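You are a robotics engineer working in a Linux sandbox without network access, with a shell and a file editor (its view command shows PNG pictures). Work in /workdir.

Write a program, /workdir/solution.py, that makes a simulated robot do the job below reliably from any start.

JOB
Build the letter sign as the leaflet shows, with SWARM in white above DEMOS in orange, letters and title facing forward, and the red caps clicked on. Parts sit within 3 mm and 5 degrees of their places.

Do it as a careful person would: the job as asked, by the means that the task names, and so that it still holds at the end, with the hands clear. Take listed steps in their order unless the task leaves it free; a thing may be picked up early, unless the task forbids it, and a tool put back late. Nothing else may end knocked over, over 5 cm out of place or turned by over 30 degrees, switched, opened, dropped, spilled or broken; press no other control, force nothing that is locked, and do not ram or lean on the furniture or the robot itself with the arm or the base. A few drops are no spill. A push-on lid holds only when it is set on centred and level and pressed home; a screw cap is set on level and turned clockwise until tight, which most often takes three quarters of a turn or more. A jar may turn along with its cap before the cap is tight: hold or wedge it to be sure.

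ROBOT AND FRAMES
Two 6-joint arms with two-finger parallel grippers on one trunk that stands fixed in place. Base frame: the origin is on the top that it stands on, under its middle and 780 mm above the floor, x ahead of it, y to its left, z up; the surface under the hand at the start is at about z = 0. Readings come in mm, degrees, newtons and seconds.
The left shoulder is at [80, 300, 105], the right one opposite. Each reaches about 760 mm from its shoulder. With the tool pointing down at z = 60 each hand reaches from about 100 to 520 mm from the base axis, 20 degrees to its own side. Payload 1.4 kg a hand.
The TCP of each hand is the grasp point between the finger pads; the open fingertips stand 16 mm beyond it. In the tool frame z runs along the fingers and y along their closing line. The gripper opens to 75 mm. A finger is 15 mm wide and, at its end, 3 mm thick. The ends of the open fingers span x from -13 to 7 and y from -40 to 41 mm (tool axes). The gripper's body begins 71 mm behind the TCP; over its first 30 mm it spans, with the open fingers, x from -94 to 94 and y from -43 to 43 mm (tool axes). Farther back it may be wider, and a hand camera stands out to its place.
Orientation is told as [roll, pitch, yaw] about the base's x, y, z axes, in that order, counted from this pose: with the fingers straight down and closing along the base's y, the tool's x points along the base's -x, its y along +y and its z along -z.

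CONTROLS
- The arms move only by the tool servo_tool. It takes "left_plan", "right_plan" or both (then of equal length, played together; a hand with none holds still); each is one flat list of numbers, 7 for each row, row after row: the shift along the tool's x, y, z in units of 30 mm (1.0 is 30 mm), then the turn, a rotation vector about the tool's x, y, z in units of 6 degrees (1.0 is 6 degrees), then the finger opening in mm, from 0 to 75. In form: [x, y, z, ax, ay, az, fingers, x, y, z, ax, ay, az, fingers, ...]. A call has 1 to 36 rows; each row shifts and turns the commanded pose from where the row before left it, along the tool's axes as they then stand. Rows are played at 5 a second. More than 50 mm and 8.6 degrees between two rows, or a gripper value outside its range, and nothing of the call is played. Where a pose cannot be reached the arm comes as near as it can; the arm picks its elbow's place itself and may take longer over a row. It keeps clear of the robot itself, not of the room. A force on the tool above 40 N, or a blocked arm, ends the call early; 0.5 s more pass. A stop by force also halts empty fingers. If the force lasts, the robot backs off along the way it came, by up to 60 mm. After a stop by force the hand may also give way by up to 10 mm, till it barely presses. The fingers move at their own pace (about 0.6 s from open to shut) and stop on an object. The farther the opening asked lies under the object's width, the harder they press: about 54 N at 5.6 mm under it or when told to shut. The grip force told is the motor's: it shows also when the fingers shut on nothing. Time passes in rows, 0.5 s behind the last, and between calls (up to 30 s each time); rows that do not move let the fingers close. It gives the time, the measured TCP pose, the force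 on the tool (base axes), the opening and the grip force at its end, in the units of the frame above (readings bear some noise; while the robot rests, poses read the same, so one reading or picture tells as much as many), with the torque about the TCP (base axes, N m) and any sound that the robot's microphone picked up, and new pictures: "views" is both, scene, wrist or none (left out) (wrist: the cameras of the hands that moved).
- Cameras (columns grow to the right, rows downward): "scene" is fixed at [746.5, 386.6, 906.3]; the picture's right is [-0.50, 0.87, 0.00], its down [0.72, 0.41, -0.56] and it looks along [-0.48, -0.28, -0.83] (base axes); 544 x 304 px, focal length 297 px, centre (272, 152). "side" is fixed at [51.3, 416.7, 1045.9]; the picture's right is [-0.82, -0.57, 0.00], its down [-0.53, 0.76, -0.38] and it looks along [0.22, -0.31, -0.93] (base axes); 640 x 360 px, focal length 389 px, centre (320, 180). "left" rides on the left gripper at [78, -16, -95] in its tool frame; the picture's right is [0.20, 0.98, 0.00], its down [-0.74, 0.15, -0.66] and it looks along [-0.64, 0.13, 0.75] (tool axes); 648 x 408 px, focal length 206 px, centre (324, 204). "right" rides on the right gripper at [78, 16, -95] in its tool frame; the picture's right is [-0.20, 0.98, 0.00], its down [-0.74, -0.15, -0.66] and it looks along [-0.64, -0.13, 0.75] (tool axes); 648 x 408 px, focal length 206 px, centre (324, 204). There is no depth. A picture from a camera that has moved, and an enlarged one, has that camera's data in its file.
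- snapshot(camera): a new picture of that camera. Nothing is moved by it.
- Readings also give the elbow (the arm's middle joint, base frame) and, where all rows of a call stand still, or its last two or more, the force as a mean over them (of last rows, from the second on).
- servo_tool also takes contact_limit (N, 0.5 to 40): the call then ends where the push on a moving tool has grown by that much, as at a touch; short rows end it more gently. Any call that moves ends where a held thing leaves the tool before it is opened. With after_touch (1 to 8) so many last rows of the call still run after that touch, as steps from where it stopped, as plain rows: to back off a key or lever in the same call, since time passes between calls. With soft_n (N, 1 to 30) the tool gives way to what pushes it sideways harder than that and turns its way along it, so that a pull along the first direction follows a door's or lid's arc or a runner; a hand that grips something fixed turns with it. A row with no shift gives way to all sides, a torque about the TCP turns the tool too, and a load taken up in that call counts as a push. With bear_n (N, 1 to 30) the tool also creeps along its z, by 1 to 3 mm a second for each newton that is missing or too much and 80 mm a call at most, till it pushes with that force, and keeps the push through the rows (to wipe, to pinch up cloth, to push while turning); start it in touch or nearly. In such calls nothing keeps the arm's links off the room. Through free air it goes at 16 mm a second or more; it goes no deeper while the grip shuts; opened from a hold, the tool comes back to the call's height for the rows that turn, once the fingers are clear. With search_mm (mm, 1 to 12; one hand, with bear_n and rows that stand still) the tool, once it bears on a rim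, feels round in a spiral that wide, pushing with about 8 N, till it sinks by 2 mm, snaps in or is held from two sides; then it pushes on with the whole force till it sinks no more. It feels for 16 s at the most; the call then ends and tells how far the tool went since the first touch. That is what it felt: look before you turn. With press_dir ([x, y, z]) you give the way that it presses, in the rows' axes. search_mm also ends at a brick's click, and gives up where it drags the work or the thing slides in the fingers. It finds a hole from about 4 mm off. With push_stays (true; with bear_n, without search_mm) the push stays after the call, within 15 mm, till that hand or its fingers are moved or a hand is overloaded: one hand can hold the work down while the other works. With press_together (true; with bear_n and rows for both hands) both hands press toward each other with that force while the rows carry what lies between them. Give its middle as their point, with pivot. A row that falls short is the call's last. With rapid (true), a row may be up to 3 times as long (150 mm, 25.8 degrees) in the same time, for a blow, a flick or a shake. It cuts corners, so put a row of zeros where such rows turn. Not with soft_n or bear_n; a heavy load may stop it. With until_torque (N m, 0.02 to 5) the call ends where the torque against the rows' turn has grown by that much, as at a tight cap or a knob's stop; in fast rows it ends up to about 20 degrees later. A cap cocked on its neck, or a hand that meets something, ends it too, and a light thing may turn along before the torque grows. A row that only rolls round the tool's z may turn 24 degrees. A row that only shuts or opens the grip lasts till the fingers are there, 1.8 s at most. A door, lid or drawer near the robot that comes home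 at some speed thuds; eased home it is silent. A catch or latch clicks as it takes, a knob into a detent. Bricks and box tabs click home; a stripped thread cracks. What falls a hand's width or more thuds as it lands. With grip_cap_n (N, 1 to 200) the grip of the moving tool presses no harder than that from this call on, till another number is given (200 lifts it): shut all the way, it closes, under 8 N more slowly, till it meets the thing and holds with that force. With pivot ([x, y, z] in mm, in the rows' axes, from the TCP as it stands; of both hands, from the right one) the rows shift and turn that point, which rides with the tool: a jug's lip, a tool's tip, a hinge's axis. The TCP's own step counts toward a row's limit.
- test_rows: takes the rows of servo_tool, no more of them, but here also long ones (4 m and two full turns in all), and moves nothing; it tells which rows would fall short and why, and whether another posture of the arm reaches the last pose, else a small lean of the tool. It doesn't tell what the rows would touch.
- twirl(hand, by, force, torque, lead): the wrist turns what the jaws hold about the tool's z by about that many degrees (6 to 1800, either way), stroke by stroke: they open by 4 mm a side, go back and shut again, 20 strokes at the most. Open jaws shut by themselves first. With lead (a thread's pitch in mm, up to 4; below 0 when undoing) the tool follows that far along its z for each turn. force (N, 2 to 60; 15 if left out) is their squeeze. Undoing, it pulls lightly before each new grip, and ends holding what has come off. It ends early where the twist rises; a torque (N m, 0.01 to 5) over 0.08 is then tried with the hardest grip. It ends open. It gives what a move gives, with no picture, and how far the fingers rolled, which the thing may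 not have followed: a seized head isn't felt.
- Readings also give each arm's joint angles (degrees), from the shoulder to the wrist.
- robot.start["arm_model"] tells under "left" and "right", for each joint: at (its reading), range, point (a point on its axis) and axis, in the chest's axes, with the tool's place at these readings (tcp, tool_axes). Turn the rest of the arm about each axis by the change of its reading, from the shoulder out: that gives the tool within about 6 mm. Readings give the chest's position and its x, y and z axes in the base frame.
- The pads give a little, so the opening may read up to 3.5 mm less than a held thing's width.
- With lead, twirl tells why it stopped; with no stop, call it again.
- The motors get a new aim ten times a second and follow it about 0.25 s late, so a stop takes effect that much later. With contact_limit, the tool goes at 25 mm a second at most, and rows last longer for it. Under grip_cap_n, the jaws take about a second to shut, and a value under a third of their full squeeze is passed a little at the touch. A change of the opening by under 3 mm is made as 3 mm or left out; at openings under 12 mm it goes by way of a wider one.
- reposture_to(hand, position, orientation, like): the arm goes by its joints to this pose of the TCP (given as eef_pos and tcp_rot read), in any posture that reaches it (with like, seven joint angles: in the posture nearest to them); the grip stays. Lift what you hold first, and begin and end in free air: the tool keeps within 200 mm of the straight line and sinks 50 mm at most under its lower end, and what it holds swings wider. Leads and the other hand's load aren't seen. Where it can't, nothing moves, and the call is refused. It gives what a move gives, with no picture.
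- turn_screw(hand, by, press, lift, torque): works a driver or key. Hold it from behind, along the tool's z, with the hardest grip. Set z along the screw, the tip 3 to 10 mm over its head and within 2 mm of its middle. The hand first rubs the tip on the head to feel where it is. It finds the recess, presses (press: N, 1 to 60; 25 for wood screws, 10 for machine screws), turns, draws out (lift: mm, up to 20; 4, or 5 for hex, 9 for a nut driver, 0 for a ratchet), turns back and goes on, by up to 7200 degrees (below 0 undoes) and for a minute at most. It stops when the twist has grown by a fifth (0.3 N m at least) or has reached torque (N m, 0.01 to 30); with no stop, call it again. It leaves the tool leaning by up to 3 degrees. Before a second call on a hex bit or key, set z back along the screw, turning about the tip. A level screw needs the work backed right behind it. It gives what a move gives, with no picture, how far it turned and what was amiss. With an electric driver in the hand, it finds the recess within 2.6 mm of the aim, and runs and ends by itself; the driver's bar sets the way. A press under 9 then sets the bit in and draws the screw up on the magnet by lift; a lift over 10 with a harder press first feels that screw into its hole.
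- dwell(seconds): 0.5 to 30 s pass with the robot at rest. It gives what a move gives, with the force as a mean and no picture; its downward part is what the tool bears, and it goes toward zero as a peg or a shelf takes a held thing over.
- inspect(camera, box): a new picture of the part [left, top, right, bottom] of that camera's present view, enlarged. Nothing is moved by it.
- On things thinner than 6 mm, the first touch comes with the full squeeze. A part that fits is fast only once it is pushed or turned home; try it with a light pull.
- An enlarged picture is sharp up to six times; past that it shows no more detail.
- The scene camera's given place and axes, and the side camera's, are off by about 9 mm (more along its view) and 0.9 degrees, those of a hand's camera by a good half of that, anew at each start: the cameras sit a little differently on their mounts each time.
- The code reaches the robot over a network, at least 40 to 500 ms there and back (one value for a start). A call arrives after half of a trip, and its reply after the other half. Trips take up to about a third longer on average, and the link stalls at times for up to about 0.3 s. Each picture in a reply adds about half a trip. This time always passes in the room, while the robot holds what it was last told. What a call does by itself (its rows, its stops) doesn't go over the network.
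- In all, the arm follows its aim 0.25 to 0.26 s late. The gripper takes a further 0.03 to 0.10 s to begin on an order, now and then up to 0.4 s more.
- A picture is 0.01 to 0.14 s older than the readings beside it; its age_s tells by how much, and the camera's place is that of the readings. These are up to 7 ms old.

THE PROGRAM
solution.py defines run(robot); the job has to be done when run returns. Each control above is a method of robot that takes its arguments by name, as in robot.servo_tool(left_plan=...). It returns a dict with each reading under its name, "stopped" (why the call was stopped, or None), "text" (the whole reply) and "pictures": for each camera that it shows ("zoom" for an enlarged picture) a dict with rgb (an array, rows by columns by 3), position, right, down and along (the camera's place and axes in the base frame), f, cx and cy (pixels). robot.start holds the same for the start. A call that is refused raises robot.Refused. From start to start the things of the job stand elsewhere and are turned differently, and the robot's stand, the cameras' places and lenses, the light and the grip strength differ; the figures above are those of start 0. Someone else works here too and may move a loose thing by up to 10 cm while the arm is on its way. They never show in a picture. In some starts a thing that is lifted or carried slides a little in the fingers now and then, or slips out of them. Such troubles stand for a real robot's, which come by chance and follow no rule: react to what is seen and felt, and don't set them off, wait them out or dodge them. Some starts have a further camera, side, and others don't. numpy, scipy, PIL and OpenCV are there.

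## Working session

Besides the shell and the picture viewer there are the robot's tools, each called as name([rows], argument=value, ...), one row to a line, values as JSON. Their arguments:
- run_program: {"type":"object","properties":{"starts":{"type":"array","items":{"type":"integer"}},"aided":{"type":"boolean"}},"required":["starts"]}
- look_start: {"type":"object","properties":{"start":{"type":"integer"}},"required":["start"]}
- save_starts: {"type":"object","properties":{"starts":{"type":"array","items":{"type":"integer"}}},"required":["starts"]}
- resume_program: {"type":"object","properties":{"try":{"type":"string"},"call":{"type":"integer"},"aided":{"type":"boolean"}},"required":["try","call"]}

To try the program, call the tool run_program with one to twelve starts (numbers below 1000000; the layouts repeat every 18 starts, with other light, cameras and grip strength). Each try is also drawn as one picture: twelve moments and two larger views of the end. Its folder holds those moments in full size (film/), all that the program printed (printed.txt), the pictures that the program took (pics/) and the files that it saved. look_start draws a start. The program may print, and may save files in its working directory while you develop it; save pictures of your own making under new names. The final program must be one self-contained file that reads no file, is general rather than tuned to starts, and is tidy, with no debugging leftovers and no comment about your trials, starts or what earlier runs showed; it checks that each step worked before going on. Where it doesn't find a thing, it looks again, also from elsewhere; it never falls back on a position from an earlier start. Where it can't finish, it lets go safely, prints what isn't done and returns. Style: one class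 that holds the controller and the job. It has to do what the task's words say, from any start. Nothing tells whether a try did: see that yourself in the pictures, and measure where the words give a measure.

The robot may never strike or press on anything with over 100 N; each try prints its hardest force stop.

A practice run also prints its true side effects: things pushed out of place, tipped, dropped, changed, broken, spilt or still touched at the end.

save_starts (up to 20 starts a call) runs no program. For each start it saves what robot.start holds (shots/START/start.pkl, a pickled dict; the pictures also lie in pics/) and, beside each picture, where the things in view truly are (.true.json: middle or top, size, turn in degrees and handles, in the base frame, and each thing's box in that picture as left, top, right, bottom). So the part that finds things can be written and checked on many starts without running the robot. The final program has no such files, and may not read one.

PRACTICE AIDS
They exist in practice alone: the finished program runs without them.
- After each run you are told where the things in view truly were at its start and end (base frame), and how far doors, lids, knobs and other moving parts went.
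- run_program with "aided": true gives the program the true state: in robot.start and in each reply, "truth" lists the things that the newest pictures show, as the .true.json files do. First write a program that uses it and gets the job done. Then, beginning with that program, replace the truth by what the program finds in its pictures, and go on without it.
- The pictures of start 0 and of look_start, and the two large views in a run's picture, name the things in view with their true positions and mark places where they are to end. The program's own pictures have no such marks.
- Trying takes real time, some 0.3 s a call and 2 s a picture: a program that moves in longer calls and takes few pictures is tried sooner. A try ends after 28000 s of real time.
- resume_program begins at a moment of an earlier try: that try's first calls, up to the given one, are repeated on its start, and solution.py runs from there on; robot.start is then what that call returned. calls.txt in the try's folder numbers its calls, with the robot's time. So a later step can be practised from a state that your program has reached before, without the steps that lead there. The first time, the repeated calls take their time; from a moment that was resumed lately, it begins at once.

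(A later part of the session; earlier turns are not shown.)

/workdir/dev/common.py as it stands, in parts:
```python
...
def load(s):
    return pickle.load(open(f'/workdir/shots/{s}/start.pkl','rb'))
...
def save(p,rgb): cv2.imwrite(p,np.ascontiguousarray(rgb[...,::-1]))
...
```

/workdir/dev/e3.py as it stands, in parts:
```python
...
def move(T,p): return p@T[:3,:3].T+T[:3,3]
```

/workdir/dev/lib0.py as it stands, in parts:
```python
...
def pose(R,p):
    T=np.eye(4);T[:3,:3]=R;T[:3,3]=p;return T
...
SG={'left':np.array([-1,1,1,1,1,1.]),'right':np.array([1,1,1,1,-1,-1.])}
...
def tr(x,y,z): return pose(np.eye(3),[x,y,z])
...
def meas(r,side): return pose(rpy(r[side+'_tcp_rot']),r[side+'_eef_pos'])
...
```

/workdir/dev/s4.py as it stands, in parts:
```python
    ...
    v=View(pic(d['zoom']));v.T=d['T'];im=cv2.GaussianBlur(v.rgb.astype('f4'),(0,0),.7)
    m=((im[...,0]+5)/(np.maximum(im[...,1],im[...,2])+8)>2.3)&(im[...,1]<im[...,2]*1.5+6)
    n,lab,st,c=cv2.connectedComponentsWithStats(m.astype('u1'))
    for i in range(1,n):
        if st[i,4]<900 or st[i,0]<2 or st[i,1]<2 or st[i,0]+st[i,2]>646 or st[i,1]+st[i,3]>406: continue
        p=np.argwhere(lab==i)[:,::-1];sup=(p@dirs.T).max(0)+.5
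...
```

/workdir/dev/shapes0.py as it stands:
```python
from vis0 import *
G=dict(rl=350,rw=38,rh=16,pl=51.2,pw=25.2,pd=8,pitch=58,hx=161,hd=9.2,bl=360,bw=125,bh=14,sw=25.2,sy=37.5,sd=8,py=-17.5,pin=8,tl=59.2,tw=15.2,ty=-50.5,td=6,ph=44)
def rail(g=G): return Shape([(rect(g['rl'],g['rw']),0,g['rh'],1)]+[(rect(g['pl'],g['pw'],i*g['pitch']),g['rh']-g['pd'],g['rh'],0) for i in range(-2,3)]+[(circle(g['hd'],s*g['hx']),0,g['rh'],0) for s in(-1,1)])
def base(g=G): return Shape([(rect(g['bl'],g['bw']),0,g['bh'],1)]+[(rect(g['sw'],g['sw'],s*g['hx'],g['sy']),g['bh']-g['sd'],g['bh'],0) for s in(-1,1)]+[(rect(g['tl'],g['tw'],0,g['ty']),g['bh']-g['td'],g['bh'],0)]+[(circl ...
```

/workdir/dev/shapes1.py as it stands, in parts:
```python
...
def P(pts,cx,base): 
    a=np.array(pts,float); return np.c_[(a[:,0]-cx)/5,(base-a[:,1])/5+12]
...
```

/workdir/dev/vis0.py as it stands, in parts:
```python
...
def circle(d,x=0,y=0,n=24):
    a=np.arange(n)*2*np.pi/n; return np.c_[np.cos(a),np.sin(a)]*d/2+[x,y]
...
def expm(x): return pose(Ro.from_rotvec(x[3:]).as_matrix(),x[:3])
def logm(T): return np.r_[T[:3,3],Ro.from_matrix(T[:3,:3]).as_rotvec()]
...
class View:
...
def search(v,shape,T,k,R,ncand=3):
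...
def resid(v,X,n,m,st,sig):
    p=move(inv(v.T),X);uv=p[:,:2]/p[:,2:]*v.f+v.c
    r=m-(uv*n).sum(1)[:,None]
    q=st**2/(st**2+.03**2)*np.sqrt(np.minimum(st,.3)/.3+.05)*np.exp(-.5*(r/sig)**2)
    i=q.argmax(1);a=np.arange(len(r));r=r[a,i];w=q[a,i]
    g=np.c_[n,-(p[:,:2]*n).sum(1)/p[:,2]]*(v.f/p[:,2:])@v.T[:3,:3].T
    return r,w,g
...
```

View /workdir/v/a.png

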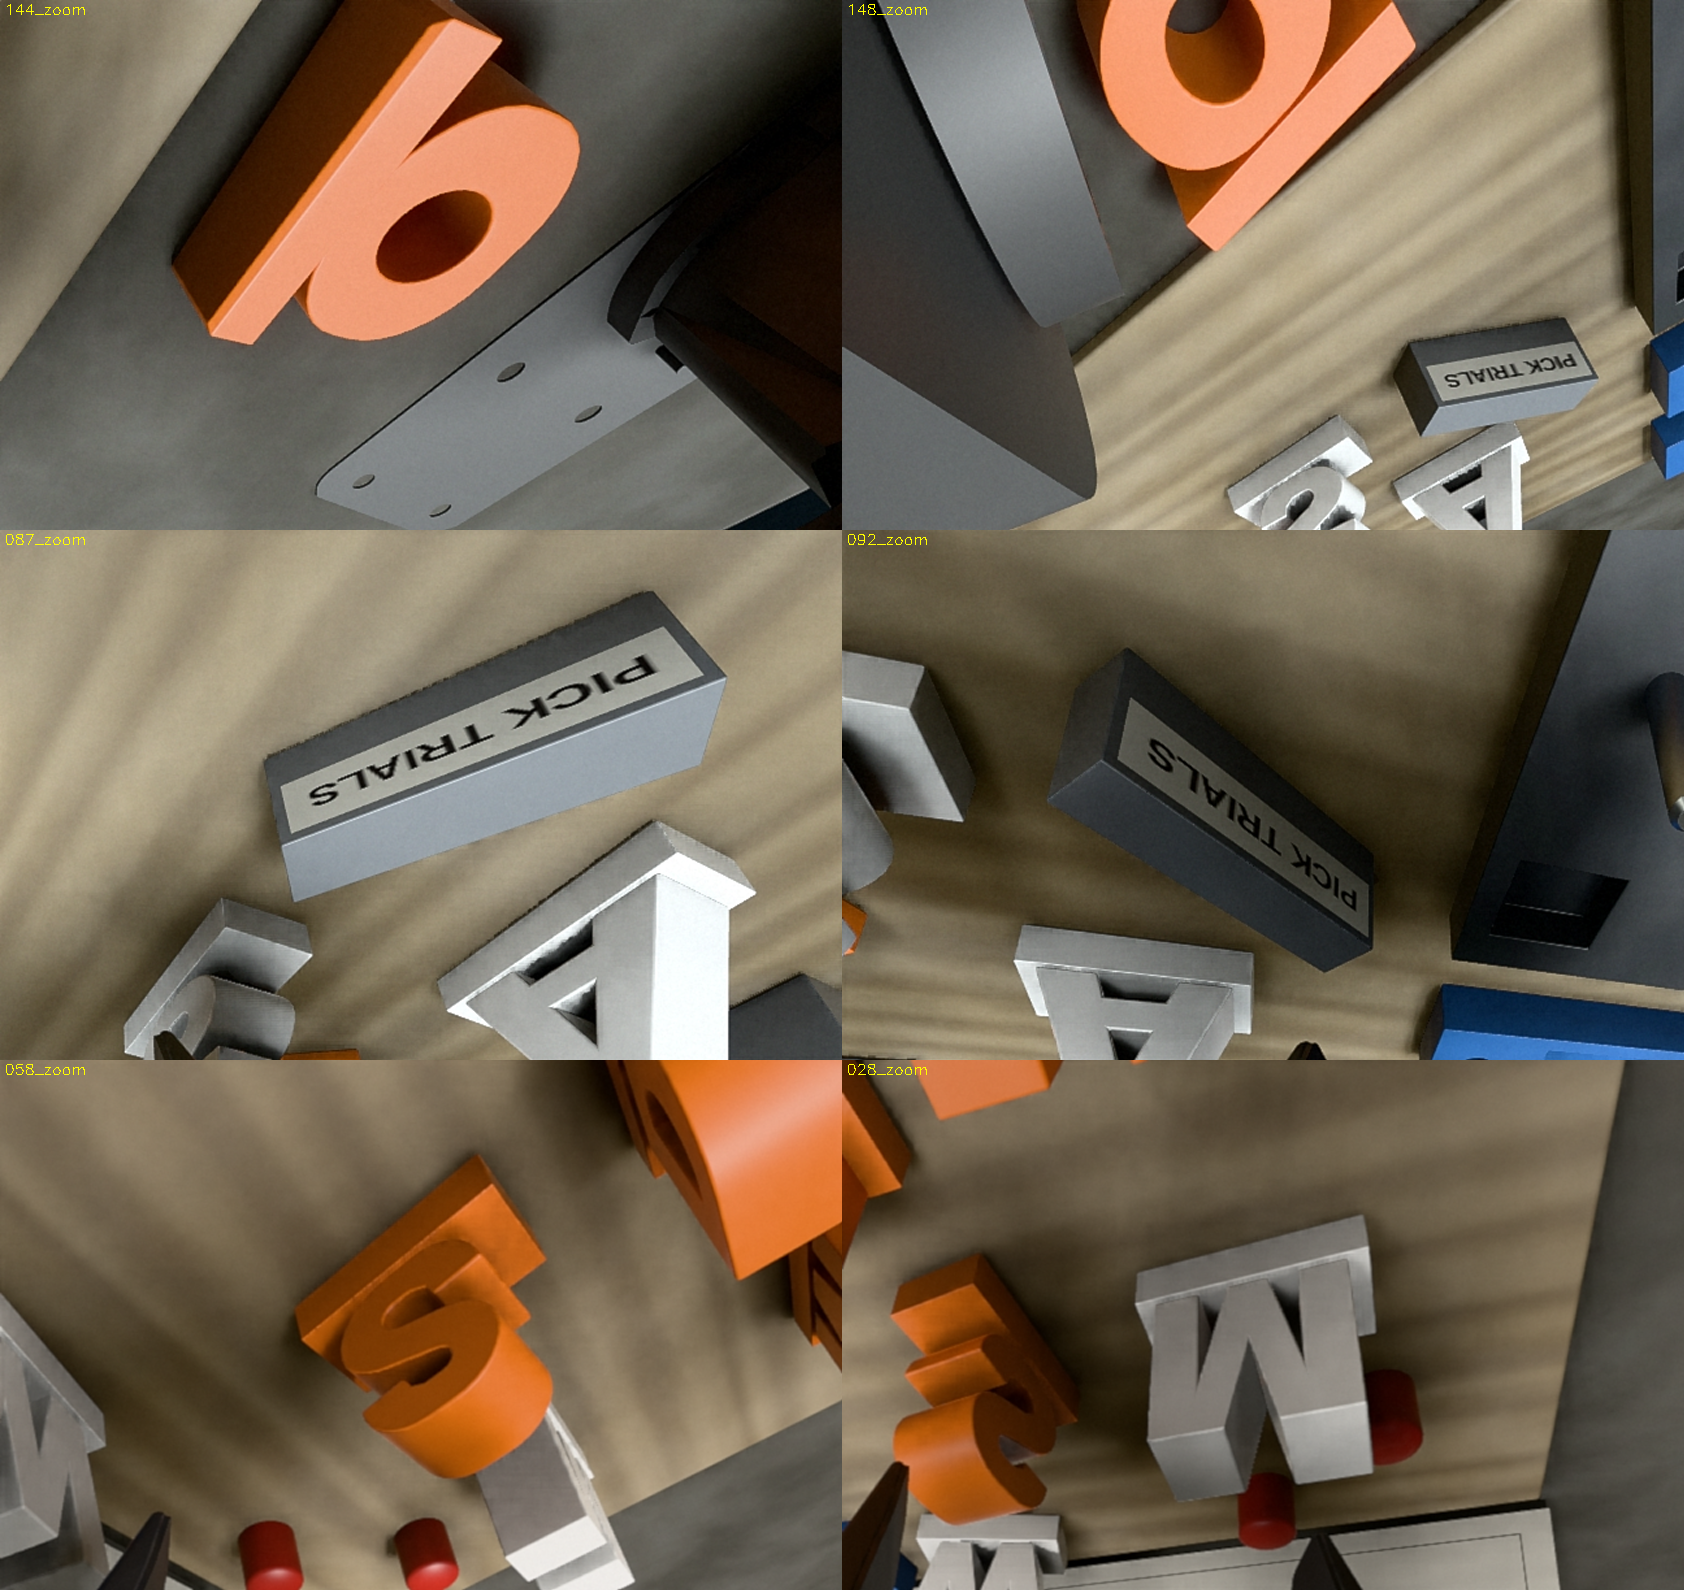

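View /workdir/v/b.png

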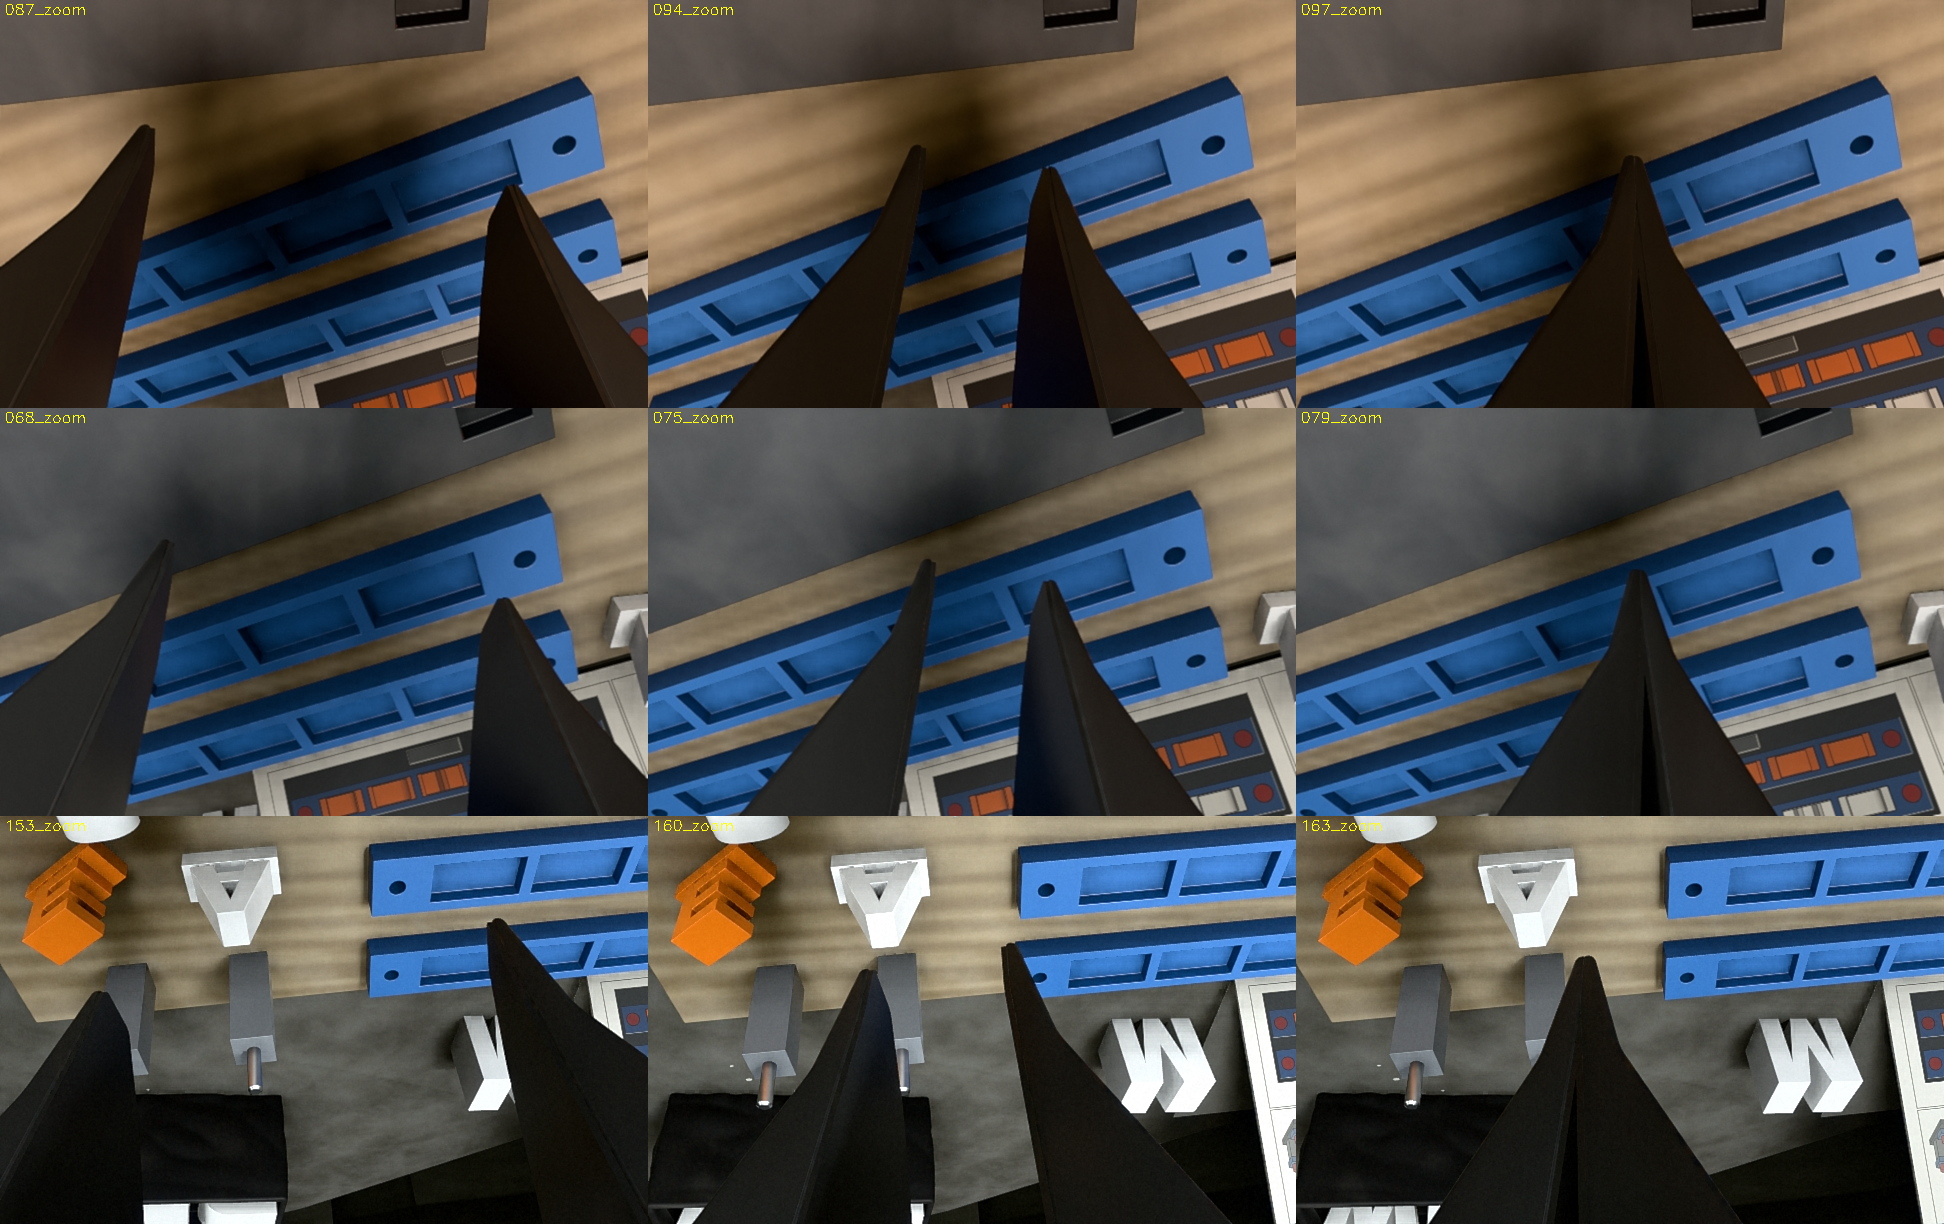

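```bash
cd /workdir/dev; sed -i 's/>2.3)&(im\[...,1\]<im\[...,2\]\*1.5+6)/>2.0)\&(im[...,1]-im[...,2]<.14*im[...,0]+2)/; s/st\[i,4\]<900/st[i,4]<500/; s/rms<.6/rms<.9/' s4.py; python3 s4.py; cat > f1.py <<'EOF'
from shapes1 import *
S=[d for d in pickle.load(open('s1.pkl','rb')) if d['tag']=='owngrip']
t=[]
for d in S:
    p=pic(d['f']);print(d['s'],d['cam'],p['f'],d['r'][d['cam']+'_opening'],end='; ')
    if d['s']==13 and d['cam']=='left': t.append(cv2.resize((255*(p['rgb']/255.)**.5).astype('u1')[100:,60:600],None,fx=1.8,fy=1.8,interpolation=cv2.INTER_CUBIC))
save('../v/b.png',np.vstack([np.hstack(t[:2]),np.hstack(t[2:])]))
EOF
python3 f1.py
```

```text
2 [420.06 452.4   16.03  17.51  -0.69] 0.67 49 2366
13 [462.31 300.32  15.4   17.9   -0.86] 0.72 34 2043
13 [461.33 299.2   13.79  17.41  -2.32] 0.68 29 1164
14 [393.27 476.91  17.34  19.33   1.63] 0.34 43 2410
14 [462.54 349.87  15.68  19.02  -0.78] 0.57 38 2096
14 [393.93 476.46  17.7   18.37   1.16] 0.28 42 2553
14 [463.2  399.51  16.83  18.02  -0.35] 0.52 38 1879
14 [463.65 400.83  16.9   20.02   1.79] 0.39 41 2700
14 [451.5  291.57  16.08  19.45   1.01] 0.54 30 1034
14 [391.19 477.87  16.71  19.69   1.84] 0.69 25 1164
14 [451.93 291.97  17.43  18.98   1.97] 0.3 43 2592
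10 [456.74 245.51  10.05  13.09  -3.99] 0.81 55 4137
10 [368.02 231.63  18.67   4.68   2.53] 0.28 71 3411
10 [557.01 167.88   8.25   6.61   2.47] 0.52 33 878
10 [409.53 195.58  13.59  20.25  -1.75] 0.63 55 5681
10 [367.53 231.56  18.7    3.89   2.5 ] 0.28 74 3010
2 left 206.2 74.9; 2 left 206.2 49.9; 2 left 206.2 25.0; 2 left 206.2 0.0; 2 right 206.2 74.9; 2 right 206.2 49.9; 2 right 206.2 25.0; 2 right 206.2 0.0; 13 left 206.2 75.0; 13 left 206.2 50.1; 13 left 206.2 24.9; 13 left 206.2 0.0; 13 right 206.2 75.0; 13 right 206.2 50.1; 13 right 206.2 24.9; 13 right 206.2 0.0; 14 left 206.2 74.9; 14 left 206.2 49.9; 14 left 206.2 25.0; 14 left 206.2 0.0; 14 right 206.2 74.9; 14 right 206.2 49.9; 14 right 206.2 25.0; 14 right 206.2 0.0; 
```

View /workdir/v/b.png

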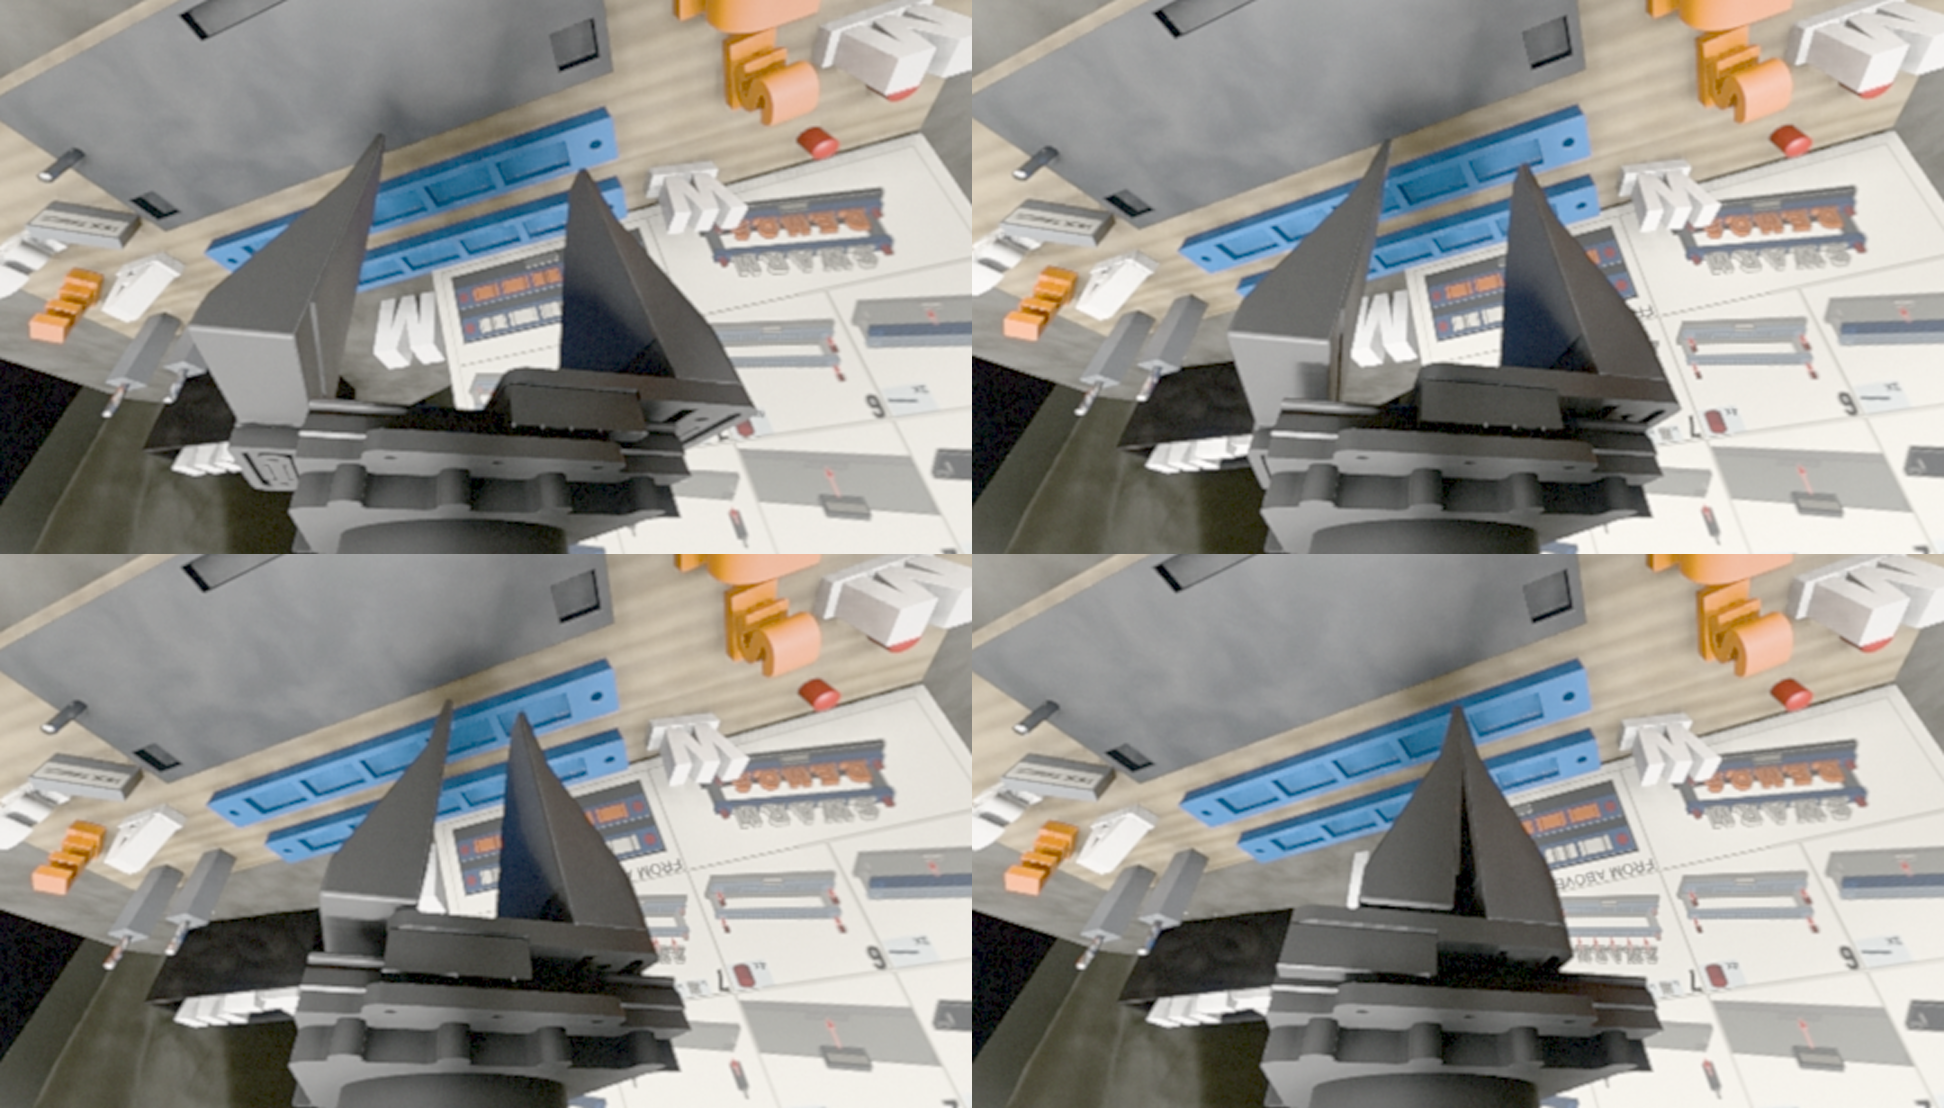

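```bash
cd /workdir/dev; cat > f2.py <<'EOF'
from shapes1 import *
from scipy.optimize import least_squares
S=[d for d in pickle.load(open('s1.pkl','rb')) if d['tag']=='owngrip']
for d in S: d['M']=inv(meas(d['r'],d['cam']))@d['T0'];d['o']=d['r'][d['cam']+'_opening']
M=[d['M'] for d in S if d['s']==13 and d['cam']=='left'][0]
def tri(obs):
    def f(x):
        out=[]
        for sg,o,u,v in obs:
            p=move(inv(M),np.array([x[0],sg*(x[1]+o/2),x[2]]));out+=list(p[:2]/p[2]*206.2+[323.5,203.5]-[u/1.8+60,v/1.8+100])
        return out
    r=least_squares(f,[0,0,0.]);return r.x,np.abs(r.fun).max()
print('tip',tri([(-1,75,381,135),(-1,50,416,141),(-1,25,449,147),(1,75,583,170),(1,50,551,165),(1,25,521,159)]))
print('k1',tri([(-1,75,346,185),(1,75,621,224),(1,25,545,210),(1,0,505,204)]))
print('k2',tri([(-1,75,207,295),(-1,25,337,298),(1,75,713,327),(1,25,620,323),(1,0,572,318)]))
print('ro',tri([(-1,75,189,325),(-1,50,259,331),(-1,25,321,337),(-1,0,389,343)]))
print('ri',tri([(-1,75,293,335),(-1,50,361,340),(-1,0,482,350)]))
for d in S[::4]: print(d['s'],d['cam'],d['M'][:3,3],Ro.from_matrix(d['M'][:3,:3]).as_rotvec(degrees=True))
EOF
python3 f2.py
```

```text
tip (array([11.02, -2.99,  1.07]), np.float64(5.237564977959323))
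k1 (array([ 10.75,   2.71, -21.53]), np.float64(8.56909692294198))
k2 (array([  6.86,  18.52, -51.69]), np.float64(7.676478607368608))
ro (array([  1.95,  19.03, -58.17]), np.float64(1.691834888533407))
ri (array([  3.42,  -0.57, -58.72]), np.float64(0.8577118876698933))
2 left [ 78.06 -16.91 -94.26] [-34.33 -28.01  74.71]
2 right [ 78.98  15.73 -96.06] [-29.53 -36.28  96.87]
13 left [ 78.08 -16.63 -94.34] [-34.4  -27.93  74.73]
13 right [ 78.41  16.24 -96.05] [-29.51 -36.24  96.77]
14 left [ 74.47 -15.36 -90.16] [-34.33 -27.94  74.72]
14 right [ 78.15  16.69 -95.2 ] [-29.54 -36.17  96.88]
```

```bash
cd /workdir/dev; cat > f3.py <<'EOF'
from shapes1 import *
from scipy.optimize import least_squares
S=[d for d in pickle.load(open('s1.pkl','rb')) if d['tag']=='owngrip']
for d in S: d['M']=inv(meas(d['r'],d['cam']))@d['T0'];d['o']=d['r'][d['cam']+'_opening']
M=[d['M'] for d in S if d['s']==13 and d['cam']=='left'][0]
O=[[(-1,75,381,135),(-1,50,416,141),(-1,25,449,147),(1,75,583,170),(1,50,551,165),(1,25,521,159)],[(-1,75,346,185),(1,75,621,224),(1,25,545,210),(1,0,505,204)],[(-1,75,207,295),(-1,25,337,298),(1,75,713,327),(1,25,620,323),(1,0,572,318)],[(-1,75,189,325),(-1,50,259,331),(-1,25,321,337),(-1,0,389,343)],[(-1,75,293,335),(-1,50,361,340),(-1,0,482,350)]]
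def f(x):
    out=[];Mi=inv(M@expm(x[:6]*[1,1,1,.01745,.01745,.01745]))
    for i,obs in enumerate(O):
        X=x[6+3*i:9+3*i]
        for sg,o,u,v in obs:
            p=move(Mi,np.array([X[0],sg*(X[1]+o/2),X[2]]));out+=list(p[:2]/p[2]*206.2+[323.5,203.5]-[u/1.8+60,v/1.8+100])
    return np.r_[out,x[:3]/20,x[3:6]/.6,(x[8]-16)*3,(x[6]+1)*3]
r=least_squares(f,np.zeros(21));print(r.x[:6],r.x[6:].reshape(-1,3),np.abs(r.fun).max())
for s in range(18):
    st=load(s);print(s,*[(inv(meas(st,c))@View(st['pictures'][c]).T)[:3,3] for c in SG],st['pictures']['left']['f'])
EOF
python3 f3.py
```

```text
[-5.75 -0.92 10.64 -0.27  1.06  0.78] [[ -1.    -1.31  16.  ]
 [  1.25   2.86 -11.06]
 [ -7.6   22.64 -39.26]
 [ -5.93  22.47 -48.8 ]
 [ -3.95   2.75 -49.98]] 4.236680098140425
0 [ 78.32 -16.42 -94.4 ] [ 78.62  15.3  -95.82] 206.2
1 [ 78.04 -15.5  -94.24] [ 78.73  16.78 -95.96] 206.2
2 [ 78.62 -17.02 -94.18] [ 78.35  14.94 -96.09] 206.2
3 [ 77.9  -16.05 -94.4 ] [ 77.14  16.61 -95.77] 206.2
4 [ 77.25 -16.03 -93.96] [ 76.69  16.51 -96.31] 206.2
5 [ 78.12 -15.98 -93.97] [ 78.45  16.5  -95.94] 206.2
6 [ 77.11 -15.93 -94.4 ] [ 77.07  16.55 -95.94] 206.2
7 [ 77.46 -15.84 -94.45] [ 77.3   16.29 -95.74] 206.2
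8 [ 78.29 -16.42 -93.96] [ 78.53  15.7  -95.37] 206.2
9 [ 77.78 -15.85 -94.2 ] [ 77.96  17.31 -95.94] 206.2
10 [ 78.39 -16.45 -94.4 ] [ 78.69  15.54 -96.19] 206.2
11 [ 77.67 -15.52 -94.06] [ 77.49  17.28 -96.05] 206.2
12 [ 78.35 -16.52 -94.33] [ 78.05  14.87 -95.95] 206.2
13 [ 78.15 -16.28 -94.29] [ 78.52  15.97 -95.58] 206.2
14 [ 74.26 -15.33 -89.98] [ 78.85  16.53 -95.27] 206.2
15 [ 78.1  -15.79 -93.75] [ 78.7   16.57 -95.84] 206.2
16 [ 78.15 -16.6  -94.25] [ 78.45  15.44 -95.7 ] 206.2
17 [ 77.08 -16.17 -93.34] [ 77.73  15.64 -95.5 ] 206.2
```

```bash
cd /workdir/dev; cat > f4.py <<'EOF'
from shapes1 import *
from scipy.optimize import least_squares
S=pickle.load(open('s1.pkl','rb'))
sets=[]
for s in(2,13,14):
  for cam in SG:
    DD=[d for d in S if d['s']==s and d['cam']==cam]
    M=inv(meas(DD[0]['r'],cam))@DD[0]['T0']
    p=pic(DD[0]['f']);p['rgb']=np.mean([np.sqrt(pic(d['f'])['rgb']/255.)*255 for d in DD if d['tag']!='owngrip'],0).astype('u1')
    V=[(View(p),75.,1)]
    for d in DD:
        if d['tag']=='owngrip':
            for f,z in((d['f'],1),(d['zoom'],3)):
                p=pic(f);p['rgb']=(np.sqrt(p['rgb']/255.)*255).astype('u1');V.append((View(p),d['r'][cam+'_opening'],z))
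    sets.append([cam,M,V,M.copy()])
# vertices
X=np.array([[3,0,16],[3,2.5,15.5],[6,6,-10],[3,22,-42],[3,23,-52],[6,0,-12],[4,2.5,-52],[-4,0,16],[-13,0,8],[-32,0,-12],[-60,0,-38.]])
SEG=[(1,2,0),(2,3,0),(3,4,0),(0,5,1),(5,6,1),(7,8,2),(8,9,2),(9,10,2),(0,1,3)]
def samples(cam,o,z):
    out=[];cy=-16 if cam=='left' else 16
    for sg in(-1,1):
        inner=sg*cy<o/2-3
        for a,b,kind in SEG:
            if kind==2 and (not inner or o<20): continue
            if kind==1 and o<20: continue
            n=int(np.linalg.norm(X[a]-X[b])*z**.5/1.2)+1
            for t in (np.arange(n)+.5)/n:
                if kind==2 and o<40 and a==9: continue
                out.append((a,b,t,sg,.3 if kind==1 and inner else 1))
    return np.array(out)
def pts(X,sm,o):
    a,b=sm[:,0].astype(int),sm[:,1].astype(int);P=X[a]+(X[b]-X[a])*sm[:,2:3];t=X[b]-X[a];t=t/np.linalg.norm(t,axis=1)[:,None]
    P[:,1]=(P[:,1]+o/2)*sm[:,3];t[:,1]*=sm[:,3];return P,t
class Sh: pass
I=np.eye(4);K=X.size;X0=X.copy()
for it,(R,sig) in enumerate(((12,6),(10,5),(8,4),(6,3),(5,2),(4,1.5),(3,1),(3,.8),(2,.6),(2,.5),(2,.5),(2,.4))):
    HH=np.zeros((K,K));bb=np.zeros(K);ups=[];sc=[]
    for e in sets:
        cam,M,V,M0=e;H=np.zeros((6+K,6+K));b=np.zeros(6+K)
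        for v,o,z in V:
            v.T=M;sm=samples(cam,o,z);sh=Sh();sh.pts,sh.tan=pts(X,sm,o);uv=v.px(sh.pts)[0]
            k=np.flatnonzero((uv[:,0]>4)&(uv[:,0]<644)&(uv[:,1]>4)&(uv[:,1]<(404 if z>1 else 290)));sm=sm[k]
            n,m,st=search(v,sh,I,k,int(R*z));P=sh.pts[k];r,w,g=resid(v,P,n,m,st*1.5,sig*z**.7);w=w*sm[:,4]*(4 if v is V[0][0] else 1)/z
            J=np.zeros((len(k),6+K));J[:,:6]=-np.c_[g,np.cross(P-M[:3,3],g)];gg=g.copy();gg[:,1]*=sm[:,3]
            for c in range(3):
                np.add.at(J,(np.arange(len(k)),6+3*sm[:,0].astype(int)+c),gg[:,c]*(1-sm[:,2]));np.add.at(J,(np.arange(len(k)),6+3*sm[:,1].astype(int)+c),gg[:,c]*sm[:,2])
            H+=J.T@(J*w[:,None]);b+=J.T@(w*r);sc.append(w.mean())
        pr=np.r_[[1/6.**2]*3,[1/.01**2]*3]*10;e0=np.r_[M[:3,3]-M0[:3,3],Ro.from_matrix(M[:3,:3]@M0[:3,:3].T).as_rotvec()]
        H[:6,:6]+=np.diag(pr);b[:6]-=pr*e0;Hi=np.linalg.inv(H[:6,:6])
        HH+=H[6:,6:]-H[6:,:6]@Hi@H[:6,6:];bb+=b[6:]-H[6:,:6]@Hi@b[:6];ups.append((Hi@b[:6],Hi@H[:6,6:]))
    pr=np.full((len(X),3),.05);pr[[0,1,7],2]=100;pr[[0,5,7,8,9],1]=3;pr[[9,10,5,4,6],2]=10;pr=pr.ravel()
    x=np.linalg.solve(HH+np.diag(pr+.5*sig),bb-pr*(X-X0).ravel());X=X+x.reshape(-1,3)
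    for e,u in zip(sets,ups):
        y=u[0]-u[1]@x;M=e[1];e[1]=pose(Ro.from_rotvec(y[3:]).as_matrix()@M[:3,:3],M[:3,3]+y[:3])
print(X,np.mean(sc))
t=[]
for cam,M,V,M0 in sets:
    e=logm(inv(M0)@M);print(cam,e[:3],np.degrees(e[3:]))
    for v,o,z in (V[0],V[4],V[8]):
        v.T=M;sc=2 if z==1 else 1;im=cv2.resize(v.rgb,None,fx=sc,fy=sc,interpolation=cv2.INTER_CUBIC)
        for p in (v.px(pts(X,samples(cam,o,1),o)[0])[0]+.5)*sc-.5: cv2.circle(im,(int(p[0]*8),int(p[1]*8)),8,(0,255,0),-1,cv2.LINE_AA,3)
        t.append(im[250:658,324:972] if z==1 else im)
save('../v/a.png',np.vstack([np.hstack(t[i:i+3]) for i in (0,6,9,12)]))
pickle.dump((X,[(e[0],e[1],e[3]) for e in sets]),open('f4.pkl','wb'))
EOF
python3 f4.py
```

```text
[[  9.96  -0.3   16.  ]
 [  3.82   2.71  15.5 ]
 [  5.25   6.65 -12.75]
 [  5.67  20.55 -47.41]
 [  2.79  24.69 -51.98]
 [  4.63   0.44 -11.82]
 [  5.29   2.67 -52.  ]
 [ -7.22   0.14  16.  ]
 [-18.89   0.     2.24]
 [-30.97   0.68 -12.  ]
 [-52.87   2.2  -38.03]] 0.3917082169748947
left [-0.38 -1.35  3.94] [-0.05 -0.41  0.29]
right [2.04 1.59 6.24] [ 0.27  1.02 -0.54]
left [-2.77 -1.05 -6.14] [ 0.26 -0.07 -0.02]
right [5.2  1.08 5.02] [ 0.32 -0.87  2.07]
left [ -0.4    4.52 -15.78] [-0.33 -0.34 -0.04]
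right [-0.83 -3.95  4.01] [-0.24 -0.29 -0.25]
```

View /workdir/v/a.png

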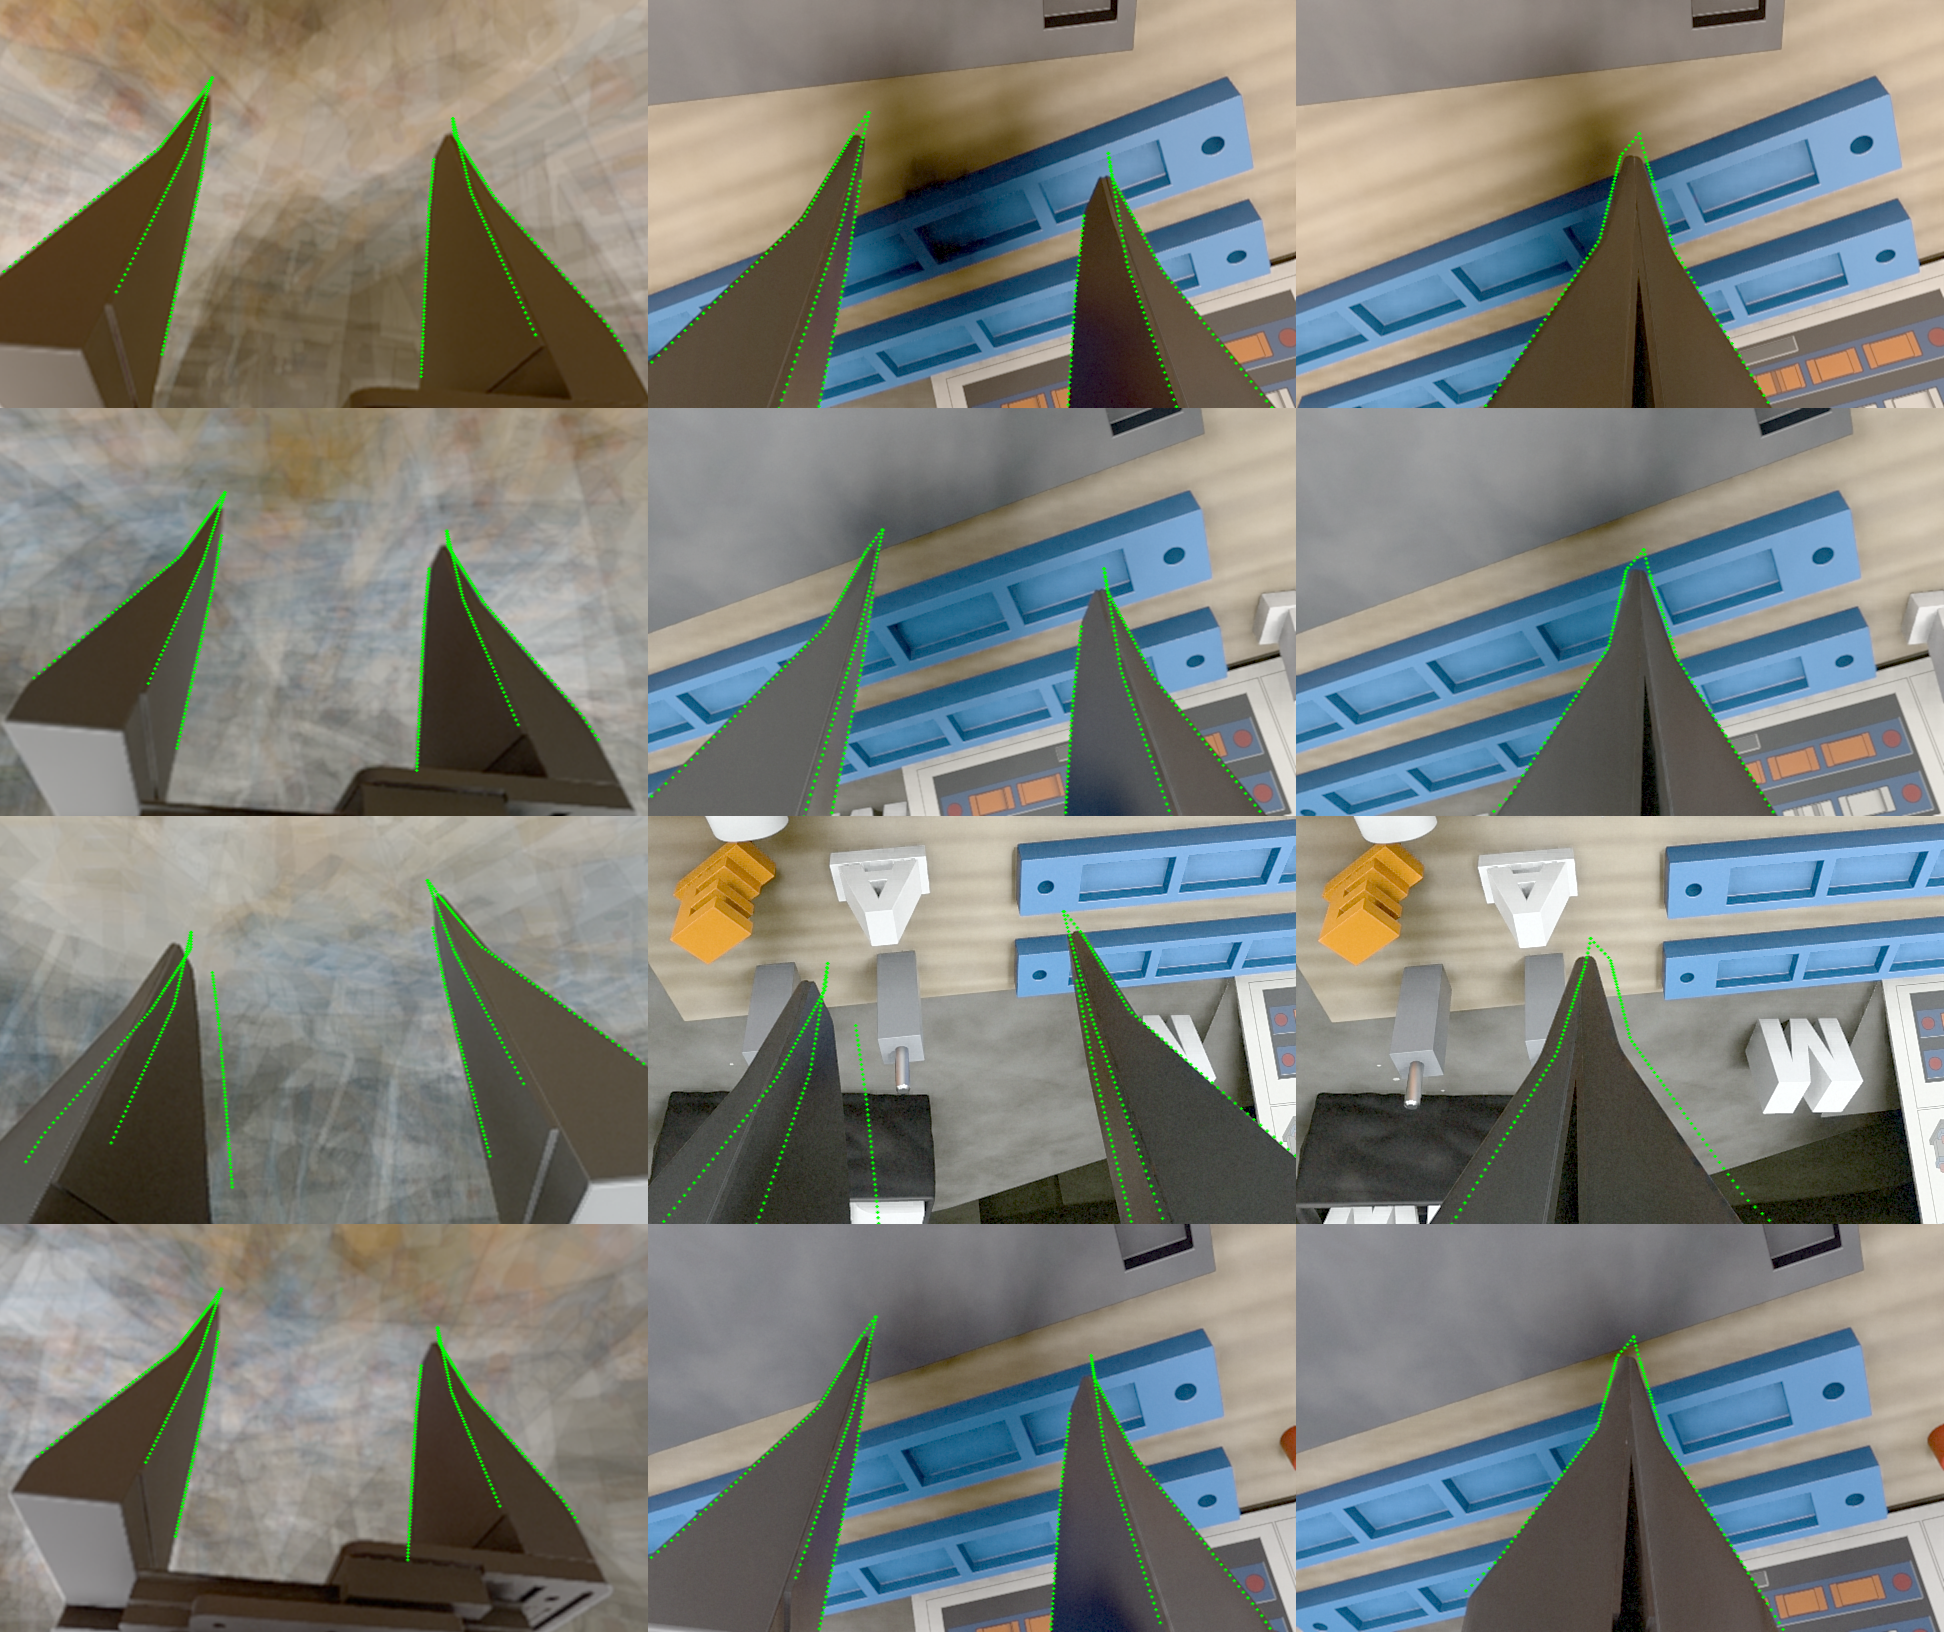

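```bash
cd /workdir/dev; python3 - <<'EOF'
s=open('f4.py').read()
s=s.replace("X=np.array([[3,0,16],[3,2.5,15.5],[6,6,-10],[3,22,-42],[3,23,-52],[6,0,-12],[4,2.5,-52],[-4,0,16],[-13,0,8],[-32,0,-12],[-60,0,-38.]])","X=np.array([[3.5,0,16],[3.5,2.6,15.5],[5.2,6.6,-12.7],[5.6,20.5,-47.4],[3,24.7,-52],[4.6,0.2,-12],[5.3,2.7,-52],[-7.2,0,16],[-18.9,0,2.2],[-31,.7,-12],[-53,2.2,-38.]])")
s=s.replace("(0,1,3)]","(0,1,3),(0,7,2)]").replace("(3,4,0),","")
s=s.replace("n=int(np.linalg.norm(X[a]-X[b])*z**.5/1.2)+1","n=int(np.linalg.norm(X[a]-X[b])*z**.5/1.2*(2 if kind==3 else 1))+1")
s=s.replace("for it,(R,sig) in enumerate(((12,6),(10,5),(8,4),(6,3),","""for e in sets:
    cam,M,V,M0=e;v=V[0][0];sm=samples(cam,75,1);sm=sm[sm[:,4]==1];P,t=pts(X,sm,75);best=[]
    for a in np.arange(-10,10.1,1):
      for b in np.arange(-10,10.1,1):
        for c in np.arange(-20,20,2.):
            v.T=M@tr(a,b,c);uv=v.px(P)[0];d=v.px(P+t)[0]-uv;d/=np.linalg.norm(d,axis=1)[:,None];i=np.round(uv).astype(int)
            best.append((np.minimum(np.abs(v.gx[i[:,1],i[:,0]].sum(1)*d[:,1]-v.gy[i[:,1],i[:,0]].sum(1)*d[:,0]),30).mean(),a,b,c))
    print(max(best));e[1]=M@tr(*max(best)[1:])
for it,(R,sig) in enumerate((""")
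open('f4.py','w').write(s)
EOF
python3 f4.py
```

```text
(np.float64(29.799152207426268), np.float64(-1.0), np.float64(-1.0), np.float64(4.0))
(np.float64(29.171906660416177), np.float64(5.0), np.float64(1.0), np.float64(6.0))
(np.float64(29.872317693157743), np.float64(-3.0), np.float64(-1.0), np.float64(-6.0))
(np.float64(27.28822216426474), np.float64(5.0), np.float64(0.0), np.float64(16.0))
(np.float64(29.499766118883525), np.float64(-1.0), np.float64(5.0), np.float64(-16.0))
(np.float64(28.99782038417927), np.float64(-1.0), np.float64(-4.0), np.float64(4.0))
[[  4.44  -0.08  15.88]
 [  5.07   2.57  15.58]
 [  6.16   6.75 -12.48]
 [  6.35  20.85 -47.25]
 [  3.    24.7  -52.  ]
 [  5.35   0.67 -11.77]
 [  5.71   3.09 -52.  ]
 [ -6.28   0.14  16.  ]
 [-17.8   -0.04   2.1 ]
 [-29.87   0.65 -12.02]
 [-51.22   2.04 -38.01]] 0.47512161934017716
left [-0.94 -2.12  3.4 ] [-0.   -0.09  0.23]
right [3.26 0.58 5.91] [ 0.21  0.44 -0.43]
left [-3.4  -1.94 -6.7 ] [ 0.22  0.23 -0.15]
right [ 4.9  -0.79 15.04] [0.12 0.32 0.61]
left [ -1.16   3.85 -16.44] [-0.29  0.02 -0.12]
right [-0.21 -4.67  3.39] [-0.19 -0.63 -0.18]
```

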